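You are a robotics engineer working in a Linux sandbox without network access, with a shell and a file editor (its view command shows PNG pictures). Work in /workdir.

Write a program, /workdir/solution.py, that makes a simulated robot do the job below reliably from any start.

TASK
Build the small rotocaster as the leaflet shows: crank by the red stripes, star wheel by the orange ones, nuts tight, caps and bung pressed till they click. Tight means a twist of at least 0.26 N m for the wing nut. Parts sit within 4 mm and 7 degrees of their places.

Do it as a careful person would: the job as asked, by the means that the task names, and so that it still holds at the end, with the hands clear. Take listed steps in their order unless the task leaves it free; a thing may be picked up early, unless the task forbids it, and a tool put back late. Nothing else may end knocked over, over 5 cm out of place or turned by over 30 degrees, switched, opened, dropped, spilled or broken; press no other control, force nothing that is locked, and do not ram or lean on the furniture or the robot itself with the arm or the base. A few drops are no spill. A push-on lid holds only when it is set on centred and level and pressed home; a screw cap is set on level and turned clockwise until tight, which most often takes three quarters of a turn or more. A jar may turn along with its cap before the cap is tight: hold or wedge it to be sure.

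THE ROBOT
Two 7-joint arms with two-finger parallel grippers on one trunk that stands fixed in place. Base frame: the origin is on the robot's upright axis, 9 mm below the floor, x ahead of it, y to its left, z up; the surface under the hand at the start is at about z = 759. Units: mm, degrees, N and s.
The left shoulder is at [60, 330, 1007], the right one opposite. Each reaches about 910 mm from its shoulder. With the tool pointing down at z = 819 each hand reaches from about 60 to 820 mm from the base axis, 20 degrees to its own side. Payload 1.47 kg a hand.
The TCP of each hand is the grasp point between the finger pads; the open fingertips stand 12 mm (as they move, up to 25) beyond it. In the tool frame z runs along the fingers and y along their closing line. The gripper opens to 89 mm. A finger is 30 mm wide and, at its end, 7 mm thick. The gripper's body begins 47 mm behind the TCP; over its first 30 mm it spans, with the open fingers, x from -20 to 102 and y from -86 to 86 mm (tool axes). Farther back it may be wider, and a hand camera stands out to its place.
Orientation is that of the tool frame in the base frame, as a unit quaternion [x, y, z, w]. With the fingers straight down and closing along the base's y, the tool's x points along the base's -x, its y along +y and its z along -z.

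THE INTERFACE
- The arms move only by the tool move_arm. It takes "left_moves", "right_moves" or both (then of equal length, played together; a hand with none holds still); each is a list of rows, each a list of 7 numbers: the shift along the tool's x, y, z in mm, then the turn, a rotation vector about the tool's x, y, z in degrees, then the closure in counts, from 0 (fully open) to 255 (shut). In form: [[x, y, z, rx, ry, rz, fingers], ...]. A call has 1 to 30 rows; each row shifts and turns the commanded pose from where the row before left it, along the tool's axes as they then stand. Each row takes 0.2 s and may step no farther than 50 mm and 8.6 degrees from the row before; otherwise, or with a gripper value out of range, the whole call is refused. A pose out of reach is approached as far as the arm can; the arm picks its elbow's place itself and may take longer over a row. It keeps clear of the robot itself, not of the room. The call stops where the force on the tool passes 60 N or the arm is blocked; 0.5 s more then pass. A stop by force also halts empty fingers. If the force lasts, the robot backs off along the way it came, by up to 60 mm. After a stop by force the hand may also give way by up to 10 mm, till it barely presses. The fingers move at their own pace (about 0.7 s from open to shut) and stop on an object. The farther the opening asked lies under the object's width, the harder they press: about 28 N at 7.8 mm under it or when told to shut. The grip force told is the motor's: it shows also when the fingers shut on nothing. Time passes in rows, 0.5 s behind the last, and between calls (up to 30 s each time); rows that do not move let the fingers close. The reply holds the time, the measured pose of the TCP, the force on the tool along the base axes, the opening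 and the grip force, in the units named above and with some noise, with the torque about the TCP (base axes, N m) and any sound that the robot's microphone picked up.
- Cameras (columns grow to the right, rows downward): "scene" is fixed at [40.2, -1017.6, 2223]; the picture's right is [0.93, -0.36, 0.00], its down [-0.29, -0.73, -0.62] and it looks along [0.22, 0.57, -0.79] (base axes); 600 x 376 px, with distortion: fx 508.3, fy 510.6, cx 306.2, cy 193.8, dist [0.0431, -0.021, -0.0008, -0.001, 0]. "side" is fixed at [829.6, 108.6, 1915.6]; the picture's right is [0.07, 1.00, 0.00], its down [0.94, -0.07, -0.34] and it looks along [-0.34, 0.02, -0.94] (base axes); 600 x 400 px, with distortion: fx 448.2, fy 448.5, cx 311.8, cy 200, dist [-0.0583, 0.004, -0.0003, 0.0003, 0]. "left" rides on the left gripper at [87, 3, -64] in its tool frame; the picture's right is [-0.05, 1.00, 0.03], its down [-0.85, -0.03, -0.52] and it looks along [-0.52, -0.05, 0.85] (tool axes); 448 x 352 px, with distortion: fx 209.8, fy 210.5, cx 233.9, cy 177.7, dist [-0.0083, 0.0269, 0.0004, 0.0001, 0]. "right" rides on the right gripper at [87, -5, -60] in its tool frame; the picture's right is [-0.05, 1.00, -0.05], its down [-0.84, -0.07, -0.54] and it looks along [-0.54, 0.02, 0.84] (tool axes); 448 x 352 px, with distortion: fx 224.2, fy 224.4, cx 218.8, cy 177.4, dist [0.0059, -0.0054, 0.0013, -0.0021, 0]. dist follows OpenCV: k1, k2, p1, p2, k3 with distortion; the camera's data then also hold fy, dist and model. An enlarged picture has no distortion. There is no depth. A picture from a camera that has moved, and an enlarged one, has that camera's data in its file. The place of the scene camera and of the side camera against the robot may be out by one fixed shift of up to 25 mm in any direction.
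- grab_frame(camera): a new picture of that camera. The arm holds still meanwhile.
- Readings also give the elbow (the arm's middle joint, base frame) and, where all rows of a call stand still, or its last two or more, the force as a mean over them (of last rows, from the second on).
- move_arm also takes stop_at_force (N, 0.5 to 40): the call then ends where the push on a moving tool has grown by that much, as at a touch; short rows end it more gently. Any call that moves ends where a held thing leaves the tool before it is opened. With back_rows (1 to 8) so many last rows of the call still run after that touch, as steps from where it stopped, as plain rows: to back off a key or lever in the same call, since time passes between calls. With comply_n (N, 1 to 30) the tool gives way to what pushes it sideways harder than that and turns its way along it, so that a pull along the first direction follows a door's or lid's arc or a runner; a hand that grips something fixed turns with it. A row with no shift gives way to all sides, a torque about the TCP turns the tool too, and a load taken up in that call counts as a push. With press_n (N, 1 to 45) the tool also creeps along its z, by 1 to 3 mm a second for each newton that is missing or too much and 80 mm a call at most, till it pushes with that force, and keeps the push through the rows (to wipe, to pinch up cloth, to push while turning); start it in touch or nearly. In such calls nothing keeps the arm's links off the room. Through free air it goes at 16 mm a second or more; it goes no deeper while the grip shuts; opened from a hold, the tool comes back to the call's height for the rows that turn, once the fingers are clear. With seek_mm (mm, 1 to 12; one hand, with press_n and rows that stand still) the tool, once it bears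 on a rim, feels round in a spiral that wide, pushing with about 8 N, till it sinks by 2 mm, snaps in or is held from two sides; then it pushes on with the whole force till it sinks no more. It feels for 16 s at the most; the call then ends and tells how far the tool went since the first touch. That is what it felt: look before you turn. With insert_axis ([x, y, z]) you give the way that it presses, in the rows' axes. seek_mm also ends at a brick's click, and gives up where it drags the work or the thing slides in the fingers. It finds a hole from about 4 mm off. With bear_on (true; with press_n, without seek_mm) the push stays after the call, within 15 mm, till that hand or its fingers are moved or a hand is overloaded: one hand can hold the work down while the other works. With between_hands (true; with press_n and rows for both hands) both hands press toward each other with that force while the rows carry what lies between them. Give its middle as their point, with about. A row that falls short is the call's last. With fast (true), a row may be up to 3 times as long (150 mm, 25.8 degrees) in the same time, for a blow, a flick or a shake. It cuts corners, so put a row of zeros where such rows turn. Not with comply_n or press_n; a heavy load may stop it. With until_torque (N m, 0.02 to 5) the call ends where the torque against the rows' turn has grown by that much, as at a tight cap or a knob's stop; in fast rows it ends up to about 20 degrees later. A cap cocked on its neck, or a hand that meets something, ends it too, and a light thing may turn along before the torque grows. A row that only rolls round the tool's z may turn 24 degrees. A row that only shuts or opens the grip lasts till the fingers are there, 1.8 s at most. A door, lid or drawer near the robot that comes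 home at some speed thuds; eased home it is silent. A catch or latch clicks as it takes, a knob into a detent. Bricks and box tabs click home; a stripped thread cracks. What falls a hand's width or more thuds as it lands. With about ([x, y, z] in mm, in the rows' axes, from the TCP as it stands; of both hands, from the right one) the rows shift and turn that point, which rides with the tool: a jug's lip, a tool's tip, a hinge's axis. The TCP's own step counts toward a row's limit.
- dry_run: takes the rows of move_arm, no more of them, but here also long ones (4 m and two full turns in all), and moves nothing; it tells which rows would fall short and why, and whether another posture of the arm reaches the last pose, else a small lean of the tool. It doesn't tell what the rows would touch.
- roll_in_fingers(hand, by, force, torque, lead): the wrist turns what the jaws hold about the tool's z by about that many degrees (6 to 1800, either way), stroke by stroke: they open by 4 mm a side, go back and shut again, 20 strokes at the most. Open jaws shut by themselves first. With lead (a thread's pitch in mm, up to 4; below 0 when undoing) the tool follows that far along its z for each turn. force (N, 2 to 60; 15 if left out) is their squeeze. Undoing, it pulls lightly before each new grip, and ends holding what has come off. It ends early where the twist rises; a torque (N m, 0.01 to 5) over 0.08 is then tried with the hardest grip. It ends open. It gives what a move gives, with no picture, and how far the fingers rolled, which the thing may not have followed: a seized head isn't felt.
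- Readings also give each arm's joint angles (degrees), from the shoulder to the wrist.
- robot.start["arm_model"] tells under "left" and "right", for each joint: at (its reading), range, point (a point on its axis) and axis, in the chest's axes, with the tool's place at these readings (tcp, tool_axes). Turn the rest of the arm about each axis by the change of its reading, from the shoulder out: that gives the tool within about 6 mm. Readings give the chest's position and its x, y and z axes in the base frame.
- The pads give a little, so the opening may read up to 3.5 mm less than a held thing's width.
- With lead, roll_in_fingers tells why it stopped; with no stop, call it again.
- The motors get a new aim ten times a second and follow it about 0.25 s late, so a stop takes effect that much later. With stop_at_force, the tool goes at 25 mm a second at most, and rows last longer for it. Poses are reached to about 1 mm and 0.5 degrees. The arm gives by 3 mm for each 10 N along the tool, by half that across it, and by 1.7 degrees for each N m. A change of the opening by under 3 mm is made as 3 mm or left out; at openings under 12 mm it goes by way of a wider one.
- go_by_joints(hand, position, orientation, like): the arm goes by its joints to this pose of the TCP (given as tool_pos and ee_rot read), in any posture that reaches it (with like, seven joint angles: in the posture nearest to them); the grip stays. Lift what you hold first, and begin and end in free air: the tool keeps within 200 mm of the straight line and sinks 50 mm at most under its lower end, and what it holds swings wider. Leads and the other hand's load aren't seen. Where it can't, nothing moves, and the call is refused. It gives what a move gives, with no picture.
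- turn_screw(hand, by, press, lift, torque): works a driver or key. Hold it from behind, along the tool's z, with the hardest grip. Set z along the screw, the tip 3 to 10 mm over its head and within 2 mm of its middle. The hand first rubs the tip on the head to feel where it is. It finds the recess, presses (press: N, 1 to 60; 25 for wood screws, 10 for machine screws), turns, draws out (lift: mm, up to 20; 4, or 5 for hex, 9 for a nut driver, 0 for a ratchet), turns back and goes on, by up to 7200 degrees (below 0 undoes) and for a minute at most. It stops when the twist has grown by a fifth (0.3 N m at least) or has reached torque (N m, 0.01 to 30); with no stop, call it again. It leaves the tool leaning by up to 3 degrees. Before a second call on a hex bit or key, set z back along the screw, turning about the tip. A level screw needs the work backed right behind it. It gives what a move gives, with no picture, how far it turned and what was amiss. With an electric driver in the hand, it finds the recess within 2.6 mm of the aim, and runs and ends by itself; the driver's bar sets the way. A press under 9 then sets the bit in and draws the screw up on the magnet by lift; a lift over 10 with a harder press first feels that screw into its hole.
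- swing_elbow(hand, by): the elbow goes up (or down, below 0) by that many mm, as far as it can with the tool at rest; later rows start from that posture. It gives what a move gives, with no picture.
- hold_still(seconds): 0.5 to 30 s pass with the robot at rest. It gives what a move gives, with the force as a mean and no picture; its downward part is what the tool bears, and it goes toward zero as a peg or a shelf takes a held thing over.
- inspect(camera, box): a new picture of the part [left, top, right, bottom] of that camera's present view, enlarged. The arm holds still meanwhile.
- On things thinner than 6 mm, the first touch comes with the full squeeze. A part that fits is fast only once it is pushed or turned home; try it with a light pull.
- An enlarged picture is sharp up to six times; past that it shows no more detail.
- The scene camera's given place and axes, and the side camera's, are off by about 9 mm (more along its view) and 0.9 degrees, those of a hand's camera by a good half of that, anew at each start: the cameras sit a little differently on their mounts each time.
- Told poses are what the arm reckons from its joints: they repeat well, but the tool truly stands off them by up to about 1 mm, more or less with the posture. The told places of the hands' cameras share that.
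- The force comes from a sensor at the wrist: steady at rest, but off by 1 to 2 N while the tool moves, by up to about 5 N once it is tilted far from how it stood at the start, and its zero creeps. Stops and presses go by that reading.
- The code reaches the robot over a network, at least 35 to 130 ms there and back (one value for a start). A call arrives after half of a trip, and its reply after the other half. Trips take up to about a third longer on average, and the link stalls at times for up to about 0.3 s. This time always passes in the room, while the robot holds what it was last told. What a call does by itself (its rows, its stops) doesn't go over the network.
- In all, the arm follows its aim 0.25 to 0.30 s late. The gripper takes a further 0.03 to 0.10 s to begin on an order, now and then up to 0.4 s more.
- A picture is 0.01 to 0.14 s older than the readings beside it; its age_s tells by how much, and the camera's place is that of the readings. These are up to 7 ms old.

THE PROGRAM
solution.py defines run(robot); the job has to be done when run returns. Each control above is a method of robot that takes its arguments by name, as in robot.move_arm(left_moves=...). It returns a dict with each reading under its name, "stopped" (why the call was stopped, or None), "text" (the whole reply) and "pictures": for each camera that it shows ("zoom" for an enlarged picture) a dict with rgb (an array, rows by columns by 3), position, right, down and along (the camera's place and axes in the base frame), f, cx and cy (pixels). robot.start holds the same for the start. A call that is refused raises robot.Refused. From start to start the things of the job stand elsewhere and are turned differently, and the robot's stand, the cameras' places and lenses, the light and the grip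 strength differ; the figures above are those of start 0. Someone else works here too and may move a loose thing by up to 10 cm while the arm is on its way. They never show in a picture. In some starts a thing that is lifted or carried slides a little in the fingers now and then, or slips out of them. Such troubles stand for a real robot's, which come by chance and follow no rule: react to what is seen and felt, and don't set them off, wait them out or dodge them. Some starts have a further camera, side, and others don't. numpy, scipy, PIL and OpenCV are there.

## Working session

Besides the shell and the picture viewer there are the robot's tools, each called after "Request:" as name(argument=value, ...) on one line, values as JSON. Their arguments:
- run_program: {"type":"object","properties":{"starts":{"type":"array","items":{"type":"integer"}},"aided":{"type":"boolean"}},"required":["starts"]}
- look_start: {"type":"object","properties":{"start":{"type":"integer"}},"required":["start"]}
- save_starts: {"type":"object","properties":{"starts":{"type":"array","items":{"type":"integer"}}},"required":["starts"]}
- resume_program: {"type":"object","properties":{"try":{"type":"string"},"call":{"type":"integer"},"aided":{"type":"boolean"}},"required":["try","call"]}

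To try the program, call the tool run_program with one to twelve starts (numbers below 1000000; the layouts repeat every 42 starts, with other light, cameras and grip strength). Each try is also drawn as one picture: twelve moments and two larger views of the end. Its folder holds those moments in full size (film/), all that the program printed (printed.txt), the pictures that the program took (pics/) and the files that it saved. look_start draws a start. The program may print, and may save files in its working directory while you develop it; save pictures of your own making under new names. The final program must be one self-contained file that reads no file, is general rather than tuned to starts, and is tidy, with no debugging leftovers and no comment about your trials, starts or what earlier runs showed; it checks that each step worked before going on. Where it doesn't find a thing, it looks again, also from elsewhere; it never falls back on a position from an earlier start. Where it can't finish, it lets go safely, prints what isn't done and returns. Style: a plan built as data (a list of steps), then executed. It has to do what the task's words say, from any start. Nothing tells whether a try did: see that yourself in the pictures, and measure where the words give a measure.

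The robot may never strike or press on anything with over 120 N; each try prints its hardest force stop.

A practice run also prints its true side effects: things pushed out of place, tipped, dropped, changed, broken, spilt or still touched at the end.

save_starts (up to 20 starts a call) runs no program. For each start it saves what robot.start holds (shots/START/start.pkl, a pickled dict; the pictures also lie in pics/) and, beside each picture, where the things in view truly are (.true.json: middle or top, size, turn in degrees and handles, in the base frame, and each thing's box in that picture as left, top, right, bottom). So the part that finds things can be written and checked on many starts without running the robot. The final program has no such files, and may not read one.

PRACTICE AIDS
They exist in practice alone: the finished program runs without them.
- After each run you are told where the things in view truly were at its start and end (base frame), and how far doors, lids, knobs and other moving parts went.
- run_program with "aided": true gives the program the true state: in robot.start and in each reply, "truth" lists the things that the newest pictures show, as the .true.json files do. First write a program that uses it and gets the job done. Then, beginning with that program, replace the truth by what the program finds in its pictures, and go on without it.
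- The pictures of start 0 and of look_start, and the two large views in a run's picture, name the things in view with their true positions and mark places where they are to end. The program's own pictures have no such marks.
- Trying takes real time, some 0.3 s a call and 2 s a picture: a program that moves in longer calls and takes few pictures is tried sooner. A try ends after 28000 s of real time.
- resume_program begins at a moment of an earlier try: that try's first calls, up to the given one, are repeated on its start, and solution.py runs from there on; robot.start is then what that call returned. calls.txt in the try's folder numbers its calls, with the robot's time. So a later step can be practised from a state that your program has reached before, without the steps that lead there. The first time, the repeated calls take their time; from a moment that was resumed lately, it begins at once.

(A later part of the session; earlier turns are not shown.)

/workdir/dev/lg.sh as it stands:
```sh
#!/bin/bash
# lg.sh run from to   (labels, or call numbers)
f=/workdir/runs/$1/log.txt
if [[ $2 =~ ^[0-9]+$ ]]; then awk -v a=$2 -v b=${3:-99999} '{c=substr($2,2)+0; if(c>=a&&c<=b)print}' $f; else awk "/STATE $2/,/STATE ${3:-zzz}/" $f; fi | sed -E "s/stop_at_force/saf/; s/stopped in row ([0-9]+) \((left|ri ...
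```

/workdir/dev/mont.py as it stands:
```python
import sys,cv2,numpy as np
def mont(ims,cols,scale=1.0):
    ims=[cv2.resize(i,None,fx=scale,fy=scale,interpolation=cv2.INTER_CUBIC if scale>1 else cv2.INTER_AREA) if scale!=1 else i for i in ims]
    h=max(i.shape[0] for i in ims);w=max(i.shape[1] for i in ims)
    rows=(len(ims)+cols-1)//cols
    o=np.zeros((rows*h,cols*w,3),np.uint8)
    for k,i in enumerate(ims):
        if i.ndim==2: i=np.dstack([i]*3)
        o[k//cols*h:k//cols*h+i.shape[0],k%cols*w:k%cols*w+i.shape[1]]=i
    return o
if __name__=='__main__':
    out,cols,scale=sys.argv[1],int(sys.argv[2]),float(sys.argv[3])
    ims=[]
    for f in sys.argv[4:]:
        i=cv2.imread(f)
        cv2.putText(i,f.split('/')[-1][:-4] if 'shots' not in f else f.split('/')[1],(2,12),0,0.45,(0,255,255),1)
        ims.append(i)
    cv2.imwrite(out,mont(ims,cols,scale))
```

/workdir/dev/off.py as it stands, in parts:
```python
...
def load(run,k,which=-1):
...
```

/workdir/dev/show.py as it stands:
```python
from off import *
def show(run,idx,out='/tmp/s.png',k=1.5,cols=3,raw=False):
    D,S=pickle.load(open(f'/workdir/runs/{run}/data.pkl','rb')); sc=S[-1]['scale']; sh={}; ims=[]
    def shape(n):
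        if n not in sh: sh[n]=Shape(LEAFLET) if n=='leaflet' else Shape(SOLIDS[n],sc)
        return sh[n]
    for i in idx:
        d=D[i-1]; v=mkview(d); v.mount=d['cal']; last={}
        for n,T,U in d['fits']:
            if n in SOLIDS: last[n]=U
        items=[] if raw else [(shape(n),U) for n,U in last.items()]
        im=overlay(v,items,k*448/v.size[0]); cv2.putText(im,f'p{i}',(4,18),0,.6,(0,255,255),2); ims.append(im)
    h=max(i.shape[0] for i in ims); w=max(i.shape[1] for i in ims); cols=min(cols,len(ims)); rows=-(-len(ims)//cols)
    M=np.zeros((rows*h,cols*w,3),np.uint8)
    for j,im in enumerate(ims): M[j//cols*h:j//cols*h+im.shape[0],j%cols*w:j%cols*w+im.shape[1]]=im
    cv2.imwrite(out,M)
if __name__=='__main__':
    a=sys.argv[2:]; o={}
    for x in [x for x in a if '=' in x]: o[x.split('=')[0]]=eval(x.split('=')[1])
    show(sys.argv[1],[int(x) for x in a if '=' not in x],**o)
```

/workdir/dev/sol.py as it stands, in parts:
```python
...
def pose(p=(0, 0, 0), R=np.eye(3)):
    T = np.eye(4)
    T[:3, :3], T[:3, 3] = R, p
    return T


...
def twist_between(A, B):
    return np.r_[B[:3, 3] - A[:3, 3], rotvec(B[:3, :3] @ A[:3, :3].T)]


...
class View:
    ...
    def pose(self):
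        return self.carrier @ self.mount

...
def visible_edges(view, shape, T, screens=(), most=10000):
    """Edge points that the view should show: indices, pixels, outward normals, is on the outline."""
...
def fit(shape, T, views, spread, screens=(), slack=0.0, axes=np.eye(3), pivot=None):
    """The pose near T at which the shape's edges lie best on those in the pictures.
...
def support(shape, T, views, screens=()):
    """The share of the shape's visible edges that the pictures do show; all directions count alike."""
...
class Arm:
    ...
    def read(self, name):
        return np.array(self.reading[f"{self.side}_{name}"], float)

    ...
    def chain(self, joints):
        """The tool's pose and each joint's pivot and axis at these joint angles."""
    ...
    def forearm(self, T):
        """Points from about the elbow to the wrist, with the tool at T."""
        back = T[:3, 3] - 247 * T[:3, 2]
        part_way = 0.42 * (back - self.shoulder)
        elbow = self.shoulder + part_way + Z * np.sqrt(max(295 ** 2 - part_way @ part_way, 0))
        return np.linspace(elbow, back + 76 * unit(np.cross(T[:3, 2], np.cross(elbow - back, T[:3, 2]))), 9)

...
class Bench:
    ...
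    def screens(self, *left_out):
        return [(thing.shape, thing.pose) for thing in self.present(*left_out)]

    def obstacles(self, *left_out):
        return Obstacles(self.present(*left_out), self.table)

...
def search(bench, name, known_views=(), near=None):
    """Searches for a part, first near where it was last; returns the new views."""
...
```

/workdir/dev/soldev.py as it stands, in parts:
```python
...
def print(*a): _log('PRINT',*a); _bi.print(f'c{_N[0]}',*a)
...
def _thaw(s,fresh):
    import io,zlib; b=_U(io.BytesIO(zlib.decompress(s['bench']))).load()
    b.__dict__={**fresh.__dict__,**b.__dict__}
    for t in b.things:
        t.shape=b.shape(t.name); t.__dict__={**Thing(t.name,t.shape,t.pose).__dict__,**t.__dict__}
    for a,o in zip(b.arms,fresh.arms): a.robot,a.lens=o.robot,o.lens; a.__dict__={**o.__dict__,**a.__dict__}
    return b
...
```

Request:
run_program(starts=[3,6,7,8,9,10])

```text
start 3: the program ran to its end; ended at 1987 s after 1147 calls; force stops 0; side effects: rc stand cap0 on the floor; rc stand cap1 on the floor; rc outer is still touched; picture: runs/026_start3/film.png
truly, at the start (base frame, mm): caster base board middle [459.0, 39.0, 764.0], turned -7.0 degrees; upright middle [691.0, -285.0, 818.0], turned 175.0 degrees; frame rest middle [305.0, 370.0, 799.0], turned -97.0 degrees; upright middle [685.0, -341.0, 818.0], turned 175.0 degrees; frame rest middle [455.0, 379.0, 799.0], turned 126.0 degrees; striker peg middle [536.0, -431.0, 766.0], turned 38.0 degrees; outer frame middle [700.0, 437.0, 757.0], turned 63.0 degrees; inner frame middle [464.0, 249.0, 776.0], turned 85.0 degrees; star wheel middle [771.0, -408.0, 764.0], turned 103.0 degrees; crank middle [489.0, -181.0, 752.0], turned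 95.0 degrees; lower mould half middle [380.0, -652.0, 757.0], turned 37.0 degrees; upper mould half middle [721.0, -121.0, 754.0], turned -43.0 degrees; clamp batten middle [480.0, -285.0, 749.0], turned -98.0 degrees; black bearing cap middle [396.0, -306.0, 751.0], turned 133.0 degrees; black bearing cap middle [553.0, -369.0, 751.0], turned 22.0 degrees; blue bearing cap middle [605.0, -403.0, 753.0], turned -93.0 degrees
truly, at the end (base frame, mm): caster base board middle [339.0, -11.0, 763.0], turned -7.0 degrees; upright middle [218.0, 4.0, 815.0], turned -97.0 degrees; frame rest middle [347.0, 53.0, 806.0], turned 173.0 degrees; upright middle [368.0, -196.0, 751.0], turned 131.0 degrees; frame rest middle [331.0, -74.0, 806.0], turned -7.0 degrees; striker peg middle [360.0, -13.0, 771.0], turned -1.0 degrees; outer frame middle [203.0, -190.0, 757.0], turned -2.0 degrees; inner frame middle [192.0, -199.0, 776.0], turned -2.0 degrees; star wheel middle [771.0, -408.0, 764.0], turned 103.0 degrees; crank middle [351.0, -220.0, 767.0], turned -2.0 degrees; lower mould half middle [380.0, -652.0, 757.0], turned 37.0 degrees; upper mould half middle [721.0, -121.0, 754.0], turned -43.0 degrees; clamp batten middle [480.0, -285.0, 749.0], turned -98.0 degrees; black bearing cap middle [1114.0, -111.0, 1.0], turned -94.0 degrees; black bearing cap middle [252.0, -695.0, 1.0], turned 52.0 degrees; blue bearing cap middle [190.0, -262.0, 767.0], turned -3.0 degrees
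c192 peg: the peg won't go in
c450 inner frame: the inner frame doesn't sit in its place
c467 inner frame: the inner frame met something on its way down
c486 inner frame: the fingers met something on their way round the inner frame
c492 inner frame: the fingers met something on their way round the inner frame
c515 inner frame: the inner frame met something on its way down
c586 inner frame: the inner frame doesn't sit in its place
c876 plain-side frame cap: the blue cap doesn't sit in its place
c963 crank: the crank doesn't sit in its place
c1011 crank: the crank won't go in
c1062 crank: the crank doesn't sit in its place
c1076 crank: the fingers met something on their way round the crank
c1082 crank: the fingers met something on their way round the crank
c1095 crank: the outer frame isn't where it was
c1133 crank: the outer frame isn't where it was
c1147 Not done: crank, star wheel, lower mould, upper mould, batten, first wing nut, second wing nut, first wing nut, second wing nut, first wing nut, bung
c1147 real 2098 cpu 295 pics 222

start 6: the program ran to its end; ended at 2502 s after 1407 calls; force stops 0; side effects: none; picture: runs/026_start6/film.png
truly, at the start (base frame, mm): caster base board middle [427.0, 23.0, 774.0], turned 143.0 degrees; upright middle [657.0, -279.0, 834.0], turned 170.0 degrees; frame rest middle [407.0, 639.0, 813.0], turned -172.0 degrees; upright middle [646.0, -341.0, 834.0], turned 168.0 degrees; frame rest middle [335.0, 516.0, 813.0], turned -43.0 degrees; striker peg middle [360.0, -455.0, 776.0], turned -124.0 degrees; outer frame middle [703.0, 408.0, 766.0], turned -13.0 degrees; inner frame middle [359.0, 357.0, 787.0], turned 78.0 degrees; star wheel middle [635.0, -404.0, 793.0], turned 80.0 degrees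; crank middle [281.0, -580.0, 761.0], turned 119.0 degrees; lower mould half middle [726.0, -545.0, 766.0], turned -138.0 degrees; upper mould half middle [478.0, -562.0, 763.0], turned -50.0 degrees; clamp batten middle [326.0, -212.0, 757.0], turned -170.0 degrees; black bearing cap middle [492.0, -248.0, 759.0], turned -176.0 degrees; black bearing cap middle [549.0, -324.0, 759.0], turned -98.0 degrees; blue bearing cap middle [444.0, -348.0, 759.0], turned -166.0 degrees
truly, at the end (base frame, mm): caster base board middle [427.0, 23.0, 774.0], turned 143.0 degrees; upright middle [319.0, 105.0, 835.0], turned -127.0 degrees; frame rest middle [471.0, 80.0, 823.0], turned 143.0 degrees; upright middle [536.0, -59.0, 835.0], turned -127.0 degrees; frame rest middle [385.0, -33.0, 823.0], turned -37.0 degrees; striker peg middle [410.0, 37.0, 783.0], turned 24.0 degrees; outer frame middle [420.0, 29.0, 900.0], turned 143.0 degrees; inner frame middle [436.0, 32.0, 921.0], turned 143.0 degrees; star wheel middle [492.0, 105.0, 903.0], turned 143.0 degrees; crank middle [304.0, 152.0, 902.0], turned 143.0 degrees; lower mould half middle [429.0, 23.0, 905.0], turned 143.0 degrees; upper mould half middle [430.0, 23.0, 926.0], turned -37.0 degrees; clamp batten middle [429.0, 23.0, 942.0], turned -37.0 degrees; black bearing cap middle [319.0, 105.0, 911.0], turned 53.0 degrees; black bearing cap middle [536.0, -59.0, 911.0], turned -127.0 degrees; blue bearing cap middle [380.0, -42.0, 911.0], turned 142.0 degrees
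c296 red-side upright's cap: no black cap lies so that it can be taken
c357 red-side upright's cap: the black cap met something on its way down
c391 red-side upright's cap: the right hand can't get to its place
c523 red-side upright's cap: the black cap won't go in
c653 plain-side upright's cap: no black cap lies so that it can be taken
c859 crank: the crank has shifted too far in the fingers
c889 crank: the crank has shifted too far in the fingers
c1403 The rotocaster is built.
c1403 real 2779 cpu 201 pics 242

start 7: the program ran to its end; ended at 2215 s after 1290 calls; force stops 0; side effects: none; picture: runs/026_start7/film.png
truly, at the start (base frame, mm): caster base board middle [583.0, 183.0, 763.0], turned 11.0 degrees; upright middle [666.0, -43.0, 817.0], turned -160.0 degrees; frame rest middle [352.0, 672.0, 799.0], turned 1.0 degrees; upright middle [685.0, -95.0, 817.0], turned -160.0 degrees; frame rest middle [355.0, 301.0, 799.0], turned 0.0 degrees; striker peg middle [587.0, 49.0, 765.0], turned 47.0 degrees; outer frame middle [553.0, 626.0, 756.0], turned -86.0 degrees; inner frame middle [347.0, 456.0, 776.0], turned 98.0 degrees; star wheel middle [704.0, -149.0, 780.0], turned 110.0 degrees; crank middle [525.0, -408.0, 752.0], turned 66.0 degrees; lower mould half middle [380.0, -44.0, 756.0], turned -153.0 degrees; upper mould half middle [475.0, -118.0, 754.0], turned 6.0 degrees; clamp batten middle [421.0, -251.0, 748.0], turned -118.0 degrees; blue bearing cap middle [534.0, -4.0, 750.0], turned -162.0 degrees; blue bearing cap middle [602.0, -224.0, 750.0], turned 61.0 degrees; black bearing cap middle [334.0, -155.0, 750.0], turned 30.0 degrees
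truly, at the end (base frame, mm): caster base board middle [583.0, 183.0, 763.0], turned 11.0 degrees; upright middle [703.0, 207.0, 818.0], turned -79.0 degrees; frame rest middle [595.0, 121.0, 807.0], turned -170.0 degrees; upright middle [463.0, 160.0, 818.0], turned -79.0 degrees; frame rest middle [571.0, 246.0, 807.0], turned 11.0 degrees; striker peg middle [603.0, 187.0, 772.0], turned 55.0 degrees; outer frame middle [594.0, 186.0, 876.0], turned 11.0 degrees; inner frame middle [586.0, 174.0, 895.0], turned 11.0 degrees; star wheel middle [602.0, 91.0, 880.0], turned -169.0 degrees; crank middle [745.0, 190.0, 878.0], turned 11.0 degrees; lower mould half middle [584.0, 184.0, 881.0], turned -169.0 degrees; upper mould half middle [584.0, 184.0, 900.0], turned 11.0 degrees; clamp batten middle [584.0, 183.0, 915.0], turned -170.0 degrees; blue bearing cap middle [463.0, 160.0, 887.0], turned 101.0 degrees; blue bearing cap middle [703.0, 207.0, 887.0], turned -80.0 degrees; black bearing cap middle [598.0, 112.0, 887.0], turned -171.0 degrees
c101 orange-side rest: the rest has slipped out of the fingers
c303 red-side upright: the upright won't go in
c720 crank: the crank has shifted too far in the fingers
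c1290 The rotocaster is built.
c1290 real 3043 cpu 100 pics 194

start 8: the program ran to its end; ended at 2002 s after 1082 calls; force stops 0; side effects: none; picture: runs/026_start8/film.png
truly, at the start (base frame, mm): caster base board middle [577.0, -51.0, 775.0], turned -87.0 degrees; upright middle [688.0, -293.0, 831.0], turned -8.0 degrees; frame rest middle [445.0, 487.0, 811.0], turned 121.0 degrees; upright middle [679.0, -351.0, 831.0], turned 172.0 degrees; frame rest middle [531.0, 494.0, 811.0], turned -54.0 degrees; striker peg middle [315.0, -382.0, 777.0], turned -37.0 degrees; outer frame middle [796.0, 229.0, 767.0], turned 177.0 degrees; inner frame middle [446.0, 308.0, 787.0], turned 62.0 degrees; star wheel middle [730.0, -436.0, 775.0], turned 94.0 degrees; crank middle [472.0, -444.0, 762.0], turned -120.0 degrees; lower mould half middle [492.0, -590.0, 767.0], turned 80.0 degrees; upper mould half middle [299.0, -526.0, 764.0], turned -51.0 degrees; clamp batten middle [353.0, -9.0, 758.0], turned -104.0 degrees; blue bearing cap middle [430.0, -248.0, 760.0], turned -11.0 degrees; blue bearing cap middle [491.0, -511.0, 760.0], turned -140.0 degrees; black bearing cap middle [509.0, -361.0, 760.0], turned 100.0 degrees
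truly, at the end (base frame, mm): caster base board middle [577.0, -51.0, 775.0], turned -87.0 degrees; upright middle [584.0, -177.0, 831.0], turned 3.0 degrees; frame rest middle [511.0, -54.0, 820.0], turned -87.0 degrees; upright middle [571.0, 76.0, 831.0], turned -177.0 degrees; frame rest middle [644.0, -48.0, 820.0], turned -87.0 degrees; striker peg middle [579.0, -73.0, 783.0], turned -155.0 degrees; outer frame middle [578.0, -60.0, 892.0], turned -87.0 degrees; inner frame middle [569.0, -50.0, 912.0], turned -87.0 degrees; star wheel middle [483.0, -54.0, 895.0], turned -87.0 degrees; crank middle [560.0, -216.0, 894.0], turned -87.0 degrees; lower mould half middle [579.0, -49.0, 897.0], turned -88.0 degrees; upper mould half middle [579.0, -49.0, 916.0], turned 92.0 degrees; clamp batten middle [579.0, -49.0, 931.0], turned -88.0 degrees; blue bearing cap middle [584.0, -177.0, 903.0], turned -177.0 degrees; blue bearing cap middle [571.0, 76.0, 903.0], turned 2.0 degrees; black bearing cap middle [654.0, -46.0, 903.0], turned 93.0 degrees
c462 plain-side frame cap: the black cap isn't where it was
c477 plain-side frame cap: the black cap isn't where it was
c486 plain-side frame cap: no black cap lies so that it can be taken
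c1079 The rotocaster is built.
c1079 real 2608 cpu 142 pics 194

start 9: the program ran to its end; ended at 2197 s after 1277 calls; force stops 0; side effects: none; picture: runs/026_start9/film.png
truly, at the start (base frame, mm): caster base board middle [404.0, 158.0, 778.0], turned -174.0 degrees; upright middle [676.0, -188.0, 837.0], turned -155.0 degrees; frame rest middle [576.0, 640.0, 817.0], turned 35.0 degrees; upright middle [703.0, -244.0, 837.0], turned -155.0 degrees; frame rest middle [321.0, 618.0, 817.0], turned 162.0 degrees; striker peg middle [269.0, -451.0, 780.0], turned 120.0 degrees; outer frame middle [677.0, 491.0, 770.0], turned 1.0 degrees; inner frame middle [324.0, 414.0, 791.0], turned -92.0 degrees; star wheel middle [730.0, -301.0, 796.0], turned 115.0 degrees; crank middle [511.0, -62.0, 765.0], turned 124.0 degrees; lower mould half middle [402.0, -454.0, 769.0], turned -75.0 degrees; upper mould half middle [437.0, -113.0, 767.0], turned 82.0 degrees; clamp batten middle [272.0, -280.0, 760.0], turned -99.0 degrees; blue bearing cap middle [393.0, -187.0, 763.0], turned -14.0 degrees; blue bearing cap middle [521.0, -172.0, 763.0], turned -58.0 degrees; black bearing cap middle [555.0, -497.0, 763.0], turned 164.0 degrees
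truly, at the end (base frame, mm): caster base board middle [404.0, 158.0, 778.0], turned -174.0 degrees; upright middle [270.0, 144.0, 838.0], turned -84.0 degrees; frame rest middle [397.0, 229.0, 826.0], turned 6.0 degrees; upright middle [538.0, 173.0, 838.0], turned -84.0 degrees; frame rest middle [412.0, 88.0, 826.0], turned -174.0 degrees; striker peg middle [382.0, 156.0, 787.0], turned -21.0 degrees; outer frame middle [395.0, 157.0, 902.0], turned -174.0 degrees; inner frame middle [404.0, 168.0, 923.0], turned -174.0 degrees; star wheel middle [394.0, 260.0, 906.0], turned -174.0 degrees; crank middle [227.0, 167.0, 904.0], turned -174.0 degrees; lower mould half middle [406.0, 157.0, 908.0], turned 6.0 degrees; upper mould half middle [406.0, 156.0, 928.0], turned -174.0 degrees; clamp batten middle [406.0, 157.0, 944.0], turned 6.0 degrees; blue bearing cap middle [538.0, 173.0, 914.0], turned -84.0 degrees; blue bearing cap middle [270.0, 144.0, 914.0], turned 96.0 degrees; black bearing cap middle [397.0, 239.0, 914.0], turned 6.0 degrees
c878 first wing nut: the wing nut isn't where it was
c1277 The rotocaster is built.
c1277 real 2805 cpu 154 pics 212

start 10: the program ran to its end; ended at 2090 s after 1108 calls; force stops 0; side effects: none; picture: runs/026_start10/film.png
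truly, at the start (base frame, mm): caster base board middle [505.0, 72.0, 763.0], turned 27.0 degrees; upright middle [816.0, -308.0, 818.0], turned 163.0 degrees; frame rest middle [408.0, 518.0, 799.0], turned 165.0 degrees; upright middle [800.0, -363.0, 818.0], turned 163.0 degrees; frame rest middle [417.0, 410.0, 799.0], turned -9.0 degrees; striker peg middle [520.0, -610.0, 765.0], turned -28.0 degrees; outer frame middle [696.0, 442.0, 756.0], turned -57.0 degrees; inner frame middle [414.0, 264.0, 775.0], turned -60.0 degrees; star wheel middle [783.0, -418.0, 780.0], turned 73.0 degrees; crank middle [482.0, -437.0, 751.0], turned 34.0 degrees; lower mould half middle [665.0, -563.0, 755.0], turned -7.0 degrees; upper mould half middle [469.0, -191.0, 753.0], turned -117.0 degrees; clamp batten middle [631.0, -101.0, 747.0], turned 21.0 degrees; black bearing cap middle [632.0, -187.0, 749.0], turned -119.0 degrees; black bearing cap middle [481.0, -306.0, 749.0], turned -103.0 degrees; blue bearing cap middle [583.0, -277.0, 749.0], turned -51.0 degrees
truly, at the end (base frame, mm): caster base board middle [505.0, 72.0, 763.0], turned 27.0 degrees; upright middle [615.0, 129.0, 819.0], turned -63.0 degrees; frame rest middle [535.0, 15.0, 808.0], turned 27.0 degrees; upright middle [394.0, 15.0, 819.0], turned 117.0 degrees; frame rest middle [475.0, 130.0, 808.0], turned -152.0 degrees; striker peg middle [523.0, 81.0, 771.0], turned 2.0 degrees; outer frame middle [515.0, 78.0, 878.0], turned 27.0 degrees; inner frame middle [510.0, 65.0, 897.0], turned 27.0 degrees; star wheel middle [550.0, -10.0, 881.0], turned 27.0 degrees; crank middle [662.0, 125.0, 879.0], turned 27.0 degrees; lower mould half middle [506.0, 74.0, 883.0], turned 27.0 degrees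; upper mould half middle [507.0, 74.0, 901.0], turned -153.0 degrees; clamp batten middle [507.0, 73.0, 917.0], turned 27.0 degrees; black bearing cap middle [615.0, 130.0, 888.0], turned 118.0 degrees; black bearing cap middle [394.0, 14.0, 888.0], turned -63.0 degrees; blue bearing cap middle [540.0, 7.0, 888.0], turned -153.0 degrees
c314 red-side upright's cap: the black cap isn't where it was
c388 plain-side upright's cap: no black cap lies so that it can be taken
c397 plain-side upright's cap: no black cap lies so that it can be taken
c537 orange-side frame cap: the blue cap doesn't sit in its place
  return _methods._mean(a, axis=axis, dtype=dtype,
  ret = um.true_divide(
c1108 The rotocaster is built.
c1108 real 2757 cpu 178 pics 201
```

```bash
cd /workdir; sort -k2 -n /tmp/mem.txt | tail -1; dev/lg.sh 026_start3 70 100 | cut -c1-120; dev/lg.sh 026_start3 415 452 | cut -c1-130
```

```text
18:17:50 2092 26 0.26
[c70 p24] go_b r
[c71 p25] blue [5.85 47.74]
[c71 p25] leaflet (black cap, blue cap)
[c72 p26] == STATE peg
[c72 p26] take peg right .08 [0, 0] w 13.11 [533. -430. 765.]
[c74 p27] sight peg [-3. -2.8 -.] [-. -. .4] sup .83
[c84 p28] hand peg [1.1 -. -1.1] [.1 .8 -.] sup .91
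[c85 p29] sight board [-3. -.5 -.] [-. -. .3] sup .42
[c89 p30] hand peg [.2 -. -.1] [. . -.] sup .9
[c89 p30] host board [2.4 .1 .5] [. . -.1] sup .56
[c91 p30] r {saf: 3} TOUCH [480.1 37.7 798.5] F [.3 . .2] M [.02 .03 .] g 12.8
[c92 p30] r {p6} [480.7 39. 798.7] F [-.5 -1.6 6.3] M [-.05 .05 .01] g 12.8
[c92 p30] SHORT 3.64
[c93 p30] r {p1} [479.8 37.8 798.7] F [-.2 -.3 .] M [.04 .02 .] g 12.8
[c96 p31] hand peg [.1 . -.1] [. . .] sup .9
[c96 p31] host board [-2.7 -. -.8] [. -. -.1] sup .38
[c100 p31] r {saf: 3} TOUCH [484.8 37.3 798.4] F [.2 . .3] M [.03 . .01] g 12.8
[c417 p84] host board [.7 -.3 -.4] [-. -. .] sup .83
[c417 p84] CHECK [.8 -1.2 .6 .2 .1 -.2]
[c417 p84] == STATE inner frame
[c417 p84] take inner frame left 2.95 [0, 0] w 11.33 [462. 254. 776.]
[c419 p85] sight inner frame [4.8 -2.2 -.] [-. . -.2] sup .69
[c428 p86] hand inner frame [1.5 -1.6 -1.4] [-.4 -.5 -.1] sup .8
[c429 p87] sight outer frame [.4 -.3 -.] [. . .1] sup .66
[c433 p88] hand inner frame [.1 -.2 -.2] [-. .1 -.] sup .81
[c433 p88] host outer frame [.7 -.9 .1] [-. -.1 .1] sup .65
[c436 p88] l {saf: 3} TOUCH [422.9 -60.9 895.5] F [.6 .3 .1] M [.01 . .04] g 11.2
[c437 p88] l {p5} [422.9 -61.1 895.1] F [.1 .7 4.1] M [.11 -.09 .06] g 11.2
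[c437 p88] SHORT .75
[c438 p88] l {p1} [422.7 -60.4 895.6] F [.6 -.3 .1] M [.05 -.01 -.01] g 11.2
[c440 p89] hand inner frame [. -. -.2] [-. -.1 .] sup .79
[c440 p89] host outer frame [1.3 -.9 -.4] [-. -.1 .] sup .65
[c440 p89] (state)
[c444 p90] host outer frame [.3 2.1 .2] [-. . .5] sup .49
[c450 p93] examine inner frame .5 [451.2 -36.6 902.] [-. .12 .99]
[c450 p93] PRINT inner frame: the inner frame doesnt sit in its place
[c452 p93] (state)
[c452 p93] take inner frame left 3.68 [7, 0] w 11.33 [451. -37. 902.]
```

```bash
cd /workdir/dev; ./lg.sh 026_start3 0 70 | cut -c1-200; cat > t_.py <<'E'
from off import *
for r,k in[(26,3),(25,3)]:
    b,V=load(r,k,0); B=b.placed['board']; print(B.pose[:3,3],b.scale,[twist_between(a.told_mount,a.mount) for a in b.arms])
    o=[]
    for i,v in enumerate(V[:24]):
        T,sc=B.pose,b.screens(B)
        for slack in (25, 8): T = fit(B.shape, T, [v], np.array([1, 1, 1, 0.1, 0.1, 0.1]) * slack / 2.5, sc, slack)
        n=len(visible_edges(v,B.shape,T,sc)[0])
        if n>350: o.append(f"{i}{v.side[0]}{(T-B.pose)[:3,3].round().astype(int).tolist()}{support(B.shape,T,[v],sc):.2f}".replace(' ','').replace('0.','.'))
    print(*o)
E
python3 t_.py
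```

```text
[c2 p0] go_b l
[c4 p0] go_b r
[c6 p0] go_b l
[c9 p1] go_b l
[c19 p5] go_b r
[c22 p6] go_b r
[c31 p10] go_b r
[c38 p13] go_b r
[c41 p14] go_b r
[c61 p21] go_b l
[c66 p24] surveyed .94 743.23 []
[c68 p24] go_b l
[c70 p24] go_b r
[457.72  41.   743.23] 0.9367532490959919 [array([-2.17,  0.64, -0.16,  0.08, -0.59, -0.19]), array([-1.62,  1.69,  0.07, -0.27,  0.78,  0.44])]
0l[-2,-7,-2].94 3l[1,0,0].84 4l[0,-1,0].84 8r[-1,0,-1].85 9r[0,0,-1].80 10r[2,-1,0].94 11r[0,-1,1].82 12r[0,-2,0].90 13r[-1,2,-1].88 14r[0,1,1].77 15r[0,0,0].91 16r[0,2,0].84 17l[-1,1,1].91 18l[0,1,0].76 19l[1,1,1].94 20l[4,-1,0].43 21l[4,1,0].42 22l[3,2,2].40 23l[2,1,1].45
[459.09  38.57 744.02] 0.932051122535597 [array([-6.4 ,  2.64, -0.22,  0.46,  0.15, -0.33]), array([ 0.94,  1.29,  0.53, -0.38,  0.32,  0.11])]
0l[1,-2,-2].94 3l[0,0,0].85 4l[0,0,0].84 8r[0,1,-1].85 9r[0,0,0].80 10r[-1,0,0].95 11r[0,0,0].84 12r[0,0,0].93 13r[-1,0,0].89 14r[0,0,0].79 15r[0,0,0].91 16r[-1,0,0].87 17l[1,0,0].91 18l[0,0,0].76 19l[0,0,0].94 20l[0,0,0].85 21l[1,1,1].77 22l[0,0,0].83 23l[0,0,0].85
```

```bash
cd /workdir/dev; cat > stat.py <<'E'
import re,sys,glob,collections,numpy as np
D=collections.defaultdict(list)
for p in sys.argv[2:]:
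  for f in glob.glob(f'/workdir/runs/{p}/log.txt'):
    for l in open(f):
        m=re.search(r'p(\d+)\]\s+('+sys.argv[1]+r') ([a-z ]+?) \[.*sup ([\d.]+)',l)
        if m: D[m[2]+' '+m[3]].append((float(m[4]),f.split('/')[3][1:].replace('_start',':')+'p'+m[1]))
for k,v in sorted(D.items()):
    v.sort(); print(k,len(v),'med',v[len(v)//2][0],*[f'{int(a*100)}@{b}' for a,b in v[:5] if a<.7])
E
python3 stat.py 'sight' '025*' '026_start[16789]*' 024_start1; python3 show.py 026_start3 20 21 29 k=.9
```

```text
sight batten 9 med 0.93
sight black cap 54 med 0.86 7@26:8p99 24@24:1p80 25@26:10p73 38@26:8p95 47@26:6p140
sight blue cap 29 med 0.88 65@26:7p94 67@25:3p101
sight board 61 med 0.84
sight bung 8 med 0.87
sight crank 15 med 0.72 66@26:6p175 69@26:9p142
sight inner frame 79 med 0.78 63@26:10p186 66@25:2p124 66@25:5p118 66@26:8p147 67@26:8p176
sight lower mould 21 med 0.93 0@26:6p191 0@26:9p158 0@26:9p159
sight outer frame 52 med 0.8 55@26:9p130 60@26:10p137 63@26:10p143 67@26:9p106 68@25:5p106
sight peg 10 med 0.87
sight rest 21 med 0.87 67@25:6p40
sight star wheel 12 med 0.86 61@24:1p125 66@25:2p115
sight upper mould 17 med 0.95
sight upright 45 med 0.78 59@25:2p83 61@26:6p109 61@26:6p81 62@26:10p113 64@26:6p85
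sight wing nut 26 med 0.86 11@26:9p178 38@25:3p160 38@25:3p174 40@25:3p144 48@25:3p167
```

View /tmp/s.png

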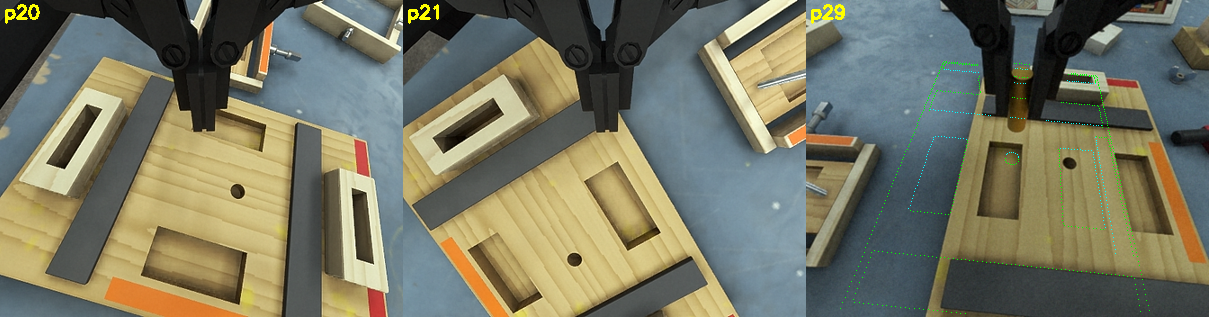

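```bash
cd /workdir; dev/lg.sh 026_start6 296 425 | grep -v "go_b\|{p1}\|state" | cut -c1-165 | awk '!/hand |host /||n++<8'
```

```text
[c296 p71] host outer frame [. .3 -.2] [-. . -.2] sup .83
[c296 p71] CHECK [-.2 -.5 -.4 .1 . .]
[c296 p71] == STATE red-side uprights cap
[c296 p71] PRINT red-side uprights cap: no black cap lies so that it can be taken
[c306 p74] cand black cap False (0.63, [493, -259, 758]) (0.49, [491, -248, 751]) (0.47, [1010, -680, 758]) (0.46, [1012, -654, 758])
[c306 p74] take black cap right 1.81 [0, 0] w 40.31 [492. -248. 758.]
[c308 p75] sight black cap [-.1 .4 -.] [-. . .] sup .87
[c312 p75] set_down [530. -265. 764.]
[c314 p76] hand black cap [-.9 . .7] [-. 1. .1] sup .88
[c317 p76] r {saf: 2.5} TOUCH [520. -264.7 778.7] F [.3 -.6 .1] M [.09 .05 -.01] g 40.7
[c320 p76] take black cap left 23.55 [60, 30] w 40.31 [520. -265. 758.]
[c328 p77] sight black cap [.6 -.9 1.] [-.5 -. .3] sup .9
[c334 p77] set_down [290. -120. 757.]
[c336 p78] hand black cap [.6 .2 -.1] [.1 .6 .] sup .78
[c339 p78] l {saf: 2.5} TOUCH [305.4 -134.7 779.9] F [-.4 .7 -.8] M [-.05 .02 .03] g 40.7
[c342 p78] take black cap left 1.85 [0, 0] w 40.31 [291. -120. 761.]
[c344 p79] sight black cap [.2 -.2 -.] [. -. 3.7] sup .82
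[c353 p80] hand black cap [-.7 .2 .3] [-.2 .4 .2] sup .81
[c354 p81] sight upright [1.3 -1.5 -.] [. -. .2] sup .61
[c357 p81] l {saf: 4} TOUCH [316.4 108. 944.] F [.1 -.3 .2] M [.01 .02 -.01] g 40.7
[c357 p81] PRINT red-side uprights cap: the black cap met something on its way down
[c359 p81] set_down [290. -120. 757.]
[c361 p82] hand black cap [-.3 -. .4] [.1 -.7 -.] sup .88
[c364 p82] l {saf: 2.5} TOUCH [289.5 -124.8 778.4] F [. -.2 .2] M [.03 . .] g 40.7
[c367 p82] take black cap right 2.45 [8, 8] w 40.31 [289. -120. 761.]
[c372 p83] sight black cap [-.8 .1 -.1] [. -. -.3] sup .83
[c382 p84] hand black cap [-.4 -.1 .5] [-. .1 .1] sup .88
[c383 p85] sight upright [.1 -.2 .] [.1 -. -.6] sup .64
[c387 p86] hand black cap [-.3 -. .2] [.1 .1 -.] sup .9
[c387 p86] host upright [-.5 .4 -.] [-.1 -. .] sup .6
[c393 p86] set_down [290. -120. 757.]
[c398 p87] r {saf: 2.5} TOUCH [290.9 -116.1 781.4] F [.7 -.7 1.] M [.05 .09 .01] g 40.7
[c401 p87] take black cap left 4.25 [0, 0] w 40.31 [291. -120. 761.]
[c407 p88] sight black cap [-1.5 -.3 -.] [-. -. .] sup .84
[c414 p90] sight upright [.7 -.2 .] [-. . 1.3] sup .64
[c423 p91] l {saf: 3} TOUCH [317. 107.3 936.8] F [.3 -.3 -.4] M [.04 .03 -.01] g 40.7
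[c424 p91] l {p5} [317.6 106.5 936.6] F [.2 . 5.] M [.01 .08 -.02] g 40.7
[c424 p91] SHORT 6.88
```

```bash
cd /workdir/dev; ./lg.sh 026_start6 "red-side upright$" "outer frame" | grep "take\|SHORT\|CHECK"; python3 show.py 026_start6 81 86 91 k=.95
```

```text
[c163 p45] take upright right .48 [0, 0] w 15.66 [657. -279. 834.]
[c188 p49] SHORT 30.41
[c198 p50] SHORT 30.38
[c209 p51] SHORT -3.3
[c216 p53] CHECK [-.7 -2. -.9 -1.3 .3 1.]
[c216 p53] take upright right .08 [0, 0] w 15.66 [647. -341. 834.]
[c236 p57] SHORT 1.28
[c243 p59] CHECK [-.4 -1.7 -.4 -1.1 .2 .5]
```

View /tmp/s.png

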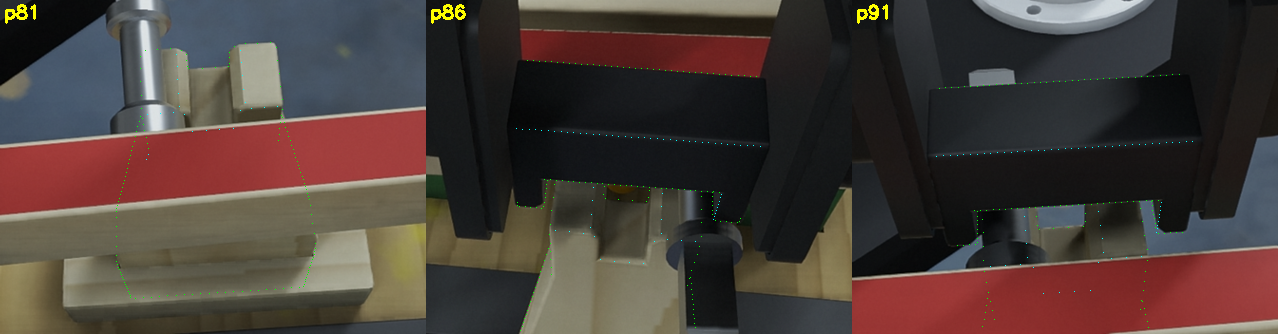

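```bash
cd /workdir/dev; cat > fa.py <<'E'
from off import *
import re,os,ast
run,c0,c1=sys.argv[1],int(sys.argv[2]),int(sys.argv[3])
S=pickle.load(open(f'/workdir/runs/{run}/states.pkl','rb')); f=Bench(NS(start=pickle.load(open(f'/workdir/runs/{run}/start.pkl','rb'))))
s=open(f'/workdir/runs/{run}/texts.txt').read(); cur=None; last={}
for blk in re.split(r'\n(?=\d+ [a-z_]+ \{)',s):
    c=int(blk.split()[0]); st=[x for x in S if x['call']<=c]
    if not st or 'left_joint' not in blk or not c0<=c<=c1 or blk.split()[1] in('inspect','grab_frame'): continue
    if cur is not st[-1]: cur=st[-1]; b=sd._thaw(cur,f); ob=b.obstacles(); tree=cKDTree(ob.points)
    for a in b.arms:
        J=np.array(ast.literal_eval(re.search(a.side+r'_joint angles: (.*)',blk).group(1))); T,P,A=a.chain(J)
        if np.abs(J-last.get(a.side,J)).max()>3:
            real=P[4]+np.linspace(0,340,9)[:,None]*A[4]*np.sign(A[4]@(P[3]-P[4]))
            print(c,blk.split()[1][:2],a.side[0],T[:3,3].round().astype(int),J.round().astype(int),'wr',P[4].round().astype(int),'el',P[3].round().astype(int),round(tree.query(real)[0].min()),round(tree.query(np.linspace(P[3],P[4],9))[0].min()),round(tree.query(a.forearm(T))[0].min()),*re.findall('heard.*',blk))
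        last[a.side]=J
E
python3 fa.py 026_start6 296 354 | sed -E 's/ +/ /g; s/\[ /[/g'
```

```text
298 mo l [482 52 1051] [16 6 18 97 -2 78 -2] wr [421 94 1298] el [131 292 1294] 345 345 345
299 mo l [280 681 1121] [-24 -14 -29 104 -7 88 5] wr [233 620 1367] el [26 343 1302] 591 525 577
300 mo r [510 -456 1047] [-41 -3 16 109 21 76 58] wr [412 -494 1283] el [96 -343 1302] 508 508 507
302 mo r [375 -323 1026] [-16 -69 16 168 27 43 -18] wr [165 -301 1176] el [-181 -247 1160] 413 413 455
303 go r [375 -321 1028] [2 -66 0 168 -1 40 2] wr [164 -326 1177] el [-187 -338 1173] 414 414 456
305 mo r [500 -191 1047] [16 -4 10 110 -20 75 -59] wr [400 -156 1283] el [86 -312 1303] 364 364 363
307 mo r [492 -248 828] [7 7 4 134 -1 39 98] wr [418 -262 1075] el [147 -316 1291] 222 222 221
309 mo r [491 -247 798] [8 11 3 135 -2 34 98] wr [417 -262 1045] el [165 -313 1285] 201 201 200
310 mo r [492 -247 779] [8 14 3 135 -2 31 98] wr [417 -263 1026] el [179 -311 1279] 189 189 188
312 mo r [491 -248 808] [8 9 3 135 -1 36 98] wr [417 -263 1055] el [158 -314 1288] 209 209 208
313 mo r [519 -266 830] [-1 11 9 129 -2 41 10] wr [444 -279 1077] el [165 -323 1285] 230 230 229
315 mo r [519 -265 805] [0 14 9 128 -3 38 11] wr [449 -278 1054] el [183 -323 1278] 213 213 211
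320 mo r [520 -265 833] [-1 11 9 127 -2 43 10] wr [449 -277 1081] el [166 -323 1285] 232 232 231
321 mo r [281 -681 1121] [-30 -13 -24 104 -5 88 4] wr [236 -620 1367] el [35 -339 1303] 598 574 591
322 mo l [495 -233 923] [-71 -62 113 92 -1 28 77] wr [276 -160 1037] el [17 61 1127] 196 196 205
323 mo l [503 -266 827] [-77 -76 117 80 0 27 83] wr [285 -189 942] el [41 37 1054] 168 168 154
325 mo l [504 -265 913] [-76 -67 115 82 -2 31 78] wr [282 -190 1022] el [37 49 1101] 203 203 202
326 go l [506 -264 890] [78 50 -21 77 -60 46 108] wr [304 -193 1034] el [130 85 1160] 203 201 188
327 mo l [505 -265 828] [78 56 -22 76 -62 42 115] wr [307 -194 979] el [133 70 1131] 174 168 153
329 mo l [506 -264 800] [78 59 -22 75 -62 42 116] wr [309 -196 953] el [136 63 1115] 164 156 138
334 mo l [507 -264 810] [78 58 -22 76 -62 42 116] wr [310 -194 962] el [135 66 1122] 166 159 143
335 mo l [305 -135 825] [47 46 18 76 -4 89 19] wr [365 -160 1075] el [215 141 1177] 191 191 196
342 mo l [305 -134 870] [47 43 18 72 -3 95 19] wr [367 -162 1119] el [210 145 1186] 230 226 224
343 mo l [286 -116 892] [44 11 20 117 -5 53 22] wr [256 -46 1139] el [123 244 1285] 237 237 238
345 mo l [286 -116 803] [45 20 19 121 -10 40 22] wr [260 -44 1050] el [154 213 1264] 152 152 156
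349 mo l [287 -116 778] [45 24 18 121 -12 37 22] wr [263 -45 1025] el [164 202 1255] 131 131 135
351 mo l [288 -116 808] [45 20 19 121 -10 40 22] wr [261 -44 1055] el [152 215 1266] 156 156 160
352 mo l [314 108 992] [32 -27 8 138 4 69 0] wr [255 155 1239] el [-18 369 1292] 325 325 326
```

```bash
cd /workdir/dev; cat > t_.py <<'E'
from off import *
b,V=load(26,6,"red-side upright's cap"); F=b.placed['outer frame']; ims=[]
for n in list(range(69,94))+list(range(103,125)):
    v=V[n-1]; sc=b.screens(F); k=len(visible_edges(v,F.shape,F.pose,sc)[0])
    if k>25: print(n,k,round(support(F.shape,F.pose,[v],sc),2),end='; ')
E
python3 t_.py; echo; awk '/^29[0-6] move_arm/,/^297 /' ../runs/026_start6/texts.txt | grep -i "heard\|left_tool_pos"; awk '/^297 /,/^353 /' ../runs/026_start6/texts.txt | grep -i "heard\|reach\|slow\|longer"; ls ../runs/026_start6/film; sed -n '296p;353p' ../runs/026_start6/calls.txt; ./lg.sh 026_start6 515 660 | grep "take\|SHORT\|CHECK\|PRINT\|snap\|heard" | cut -c1-140
```

```text
69 255 0.66; 70 189 0.67; 71 613 0.78; 72 436 0.69; 73 170 0.85; 80 36 0.25; 81 179 0.41; 84 95 0.38; 85 113 0.35; 86 114 0.23; 89 38 0.33; 90 182 0.59; 91 101 0.22; 92 100 0.3; 93 99 0.25; 104 920 0.53; 105 1062 0.26; 106 990 0.38; 108 94 0.23; 109 129 0.35; 110 111 0.29; 111 111 0.21; 112 110 0.27; 113 112 0.3; 114 110 0.26; 115 110 0.34; 116 110 0.37; 117 110 0.39; 118 109 0.39; 119 104 0.28; 120 175 0.29; 121 163 0.54; 122 779 0.69; 
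left_tool_pos: [481.9, 51.1, 918.6]
left_tool_pos: [482.1, 51.0, 919.2]
left_tool_pos: [482.1, 50.9, 919.2]
left_tool_pos: [482.0, 50.8, 939.3]
left_tool_pos: [481.7, 50.6, 996.4]
00_0s.png
01_54s.png
02_121s.png
03_222s.png
04_346s.png
05_543s.png
06_897s.png
07_1113s.png
08_1393s.png
09_1716s.png
10_2115s.png
11_2502s.png
296 524.2 s inspect
353 668.4 s inspect
[c520 p102] SHORT 6.45
[c523 p102] PRINT red-side uprights cap: the black cap wont go in
[c539 p106] take black cap right 4.64 [8, 8] w 40.31 [290. -120. 761.]
[c562 p110] SHORT 6.95
[c569 p111] SHORT 7.16
[c576 p112] SHORT 7.18
[c586 p113] SHORT 7.14
[c596 p114] SHORT 7.09
[c603 p115] SHORT 6.79
[c611 p116] SHORT 7.08
[c621 p117] SHORT 6.72
[c631 p118] SHORT -.91
[c638 p120] CHECK [-. -1. 2.3 . -.2 .3]
[c647 p120] r {p20} {heard: snap} [320.4 105.8 946.1] F [-3.1 -5.1 21.5] M [-.24 .26 .02] g .0
[c653 p121] CHECK [-1.6 .7 .8 .1 .2 1.]
[c653 p121] PRINT plain-side uprights cap: no black cap lies so that it can be taken
```

```bash
cd /workdir/dev; cat > t_.py <<'E'
from off import *
import re,os,ast
for run in ['026_start6','026_start7','026_start8','026_start9','026_start10','025_start2']:
  f=Bench(NS(start=pickle.load(open(f'/workdir/runs/{run}/start.pkl','rb'))))
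  s=open(f'/workdir/runs/{run}/texts.txt').read(); last={}; o=[]; n=0
  for blk in re.split(r'\n(?=\d+ [a-z_]+ \{)',s):
    c=int(blk.split()[0])
    if 'left_joint' not in blk: continue
    clock=float(re.search(r'clock: (.*)',blk)[1])
    for a in f.arms:
        J=np.array(ast.literal_eval(re.search(a.side+r'_joint angles: (.*)',blk).group(1)))
        if blk.split()[1]=='go_by_joints' and f"'hand': '{a.side}'" in blk:
            P=np.array([a.chain(j)[0][:3,3] for j in np.linspace(last[a.side],J,30)]); L=np.linspace(P[0],P[-1],30); n+=1
            dev=cKDTree(L).query(P)[0].max(); sink=min(P[0,2],P[-1,2])-P[:,2].min(); dj=np.abs(J-last[a.side]).max()
            if dev>100 or sink>30 or clock-t0>dj/40+1.5: o.append(f'c{c}:dev{dev:.0f},sink{sink:.0f},dj{dj:.0f},t{clock-t0:.1f}')
        last[a.side]=J
    t0=clock
  print(run,n,*o)
print(a.limits.T)
E
python3 t_.py
```

```text
026_start6 42 c2:dev125,sink0,dj149,t3.8 c22:dev101,sink0,dj95,t3.0 c40:dev187,sink0,dj121,t3.2 c65:dev143,sink0,dj108,t2.9 c72:dev490,sink0,dj141,t3.9 c76:dev102,sink0,dj98,t2.8 c326:dev611,sink0,dj154,t4.6 c685:dev121,sink0,dj101,t2.8 c699:dev118,sink0,dj101,t2.8 c705:dev125,sink18,dj165,t4.5 c769:dev658,sink0,dj150,t5.5 c1153:dev38,sink34,dj54,t2.0
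026_start7 22 c4:dev113,sink0,dj139,t3.5 c22:dev109,sink0,dj105,t2.9 c58:dev82,sink71,dj68,t2.1 c586:dev33,sink31,dj56,t2.0 c717:dev38,sink35,dj60,t2.0 c732:dev138,sink0,dj106,t2.9
026_start8 25 c2:dev133,sink0,dj141,t3.7 c328:dev179,sink0,dj106,t2.9 c481:dev283,sink0,dj145,t3.8 c513:dev134,sink0,dj105,t2.9 c527:dev305,sink0,dj128,t3.5
026_start9 33 c2:dev119,sink0,dj143,t3.5 c10:dev37,sink36,dj72,t2.2 c77:dev35,sink35,dj58,t2.0 c87:dev121,sink0,dj102,t2.7 c100:dev133,sink0,dj105,t2.8 c137:dev146,sink0,dj96,t2.7
026_start10 29 c2:dev131,sink0,dj140,t3.6 c9:dev114,sink0,dj107,t3.0 c292:dev152,sink4,dj182,t4.3 c304:dev56,sink55,dj76,t2.5 c422:dev0,sink0,dj13,t2.4 c435:dev120,sink0,dj101,t2.8 c488:dev183,sink0,dj120,t3.2 c610:dev198,sink172,dj131,t3.5
025_start2 22 c2:dev108,sink0,dj143,t3.6 c9:dev116,sink0,dj108,t2.9 c40:dev34,sink31,dj64,t2.1 c393:dev160,sink0,dj95,t2.8 c533:dev139,sink136,dj122,t3.4 c544:dev44,sink44,dj76,t2.3
[[-175. -116. -175.   -3. -175.  -95. -175.]
 [ 175.  118.  175.  181.  175.  178.  175.]]
```

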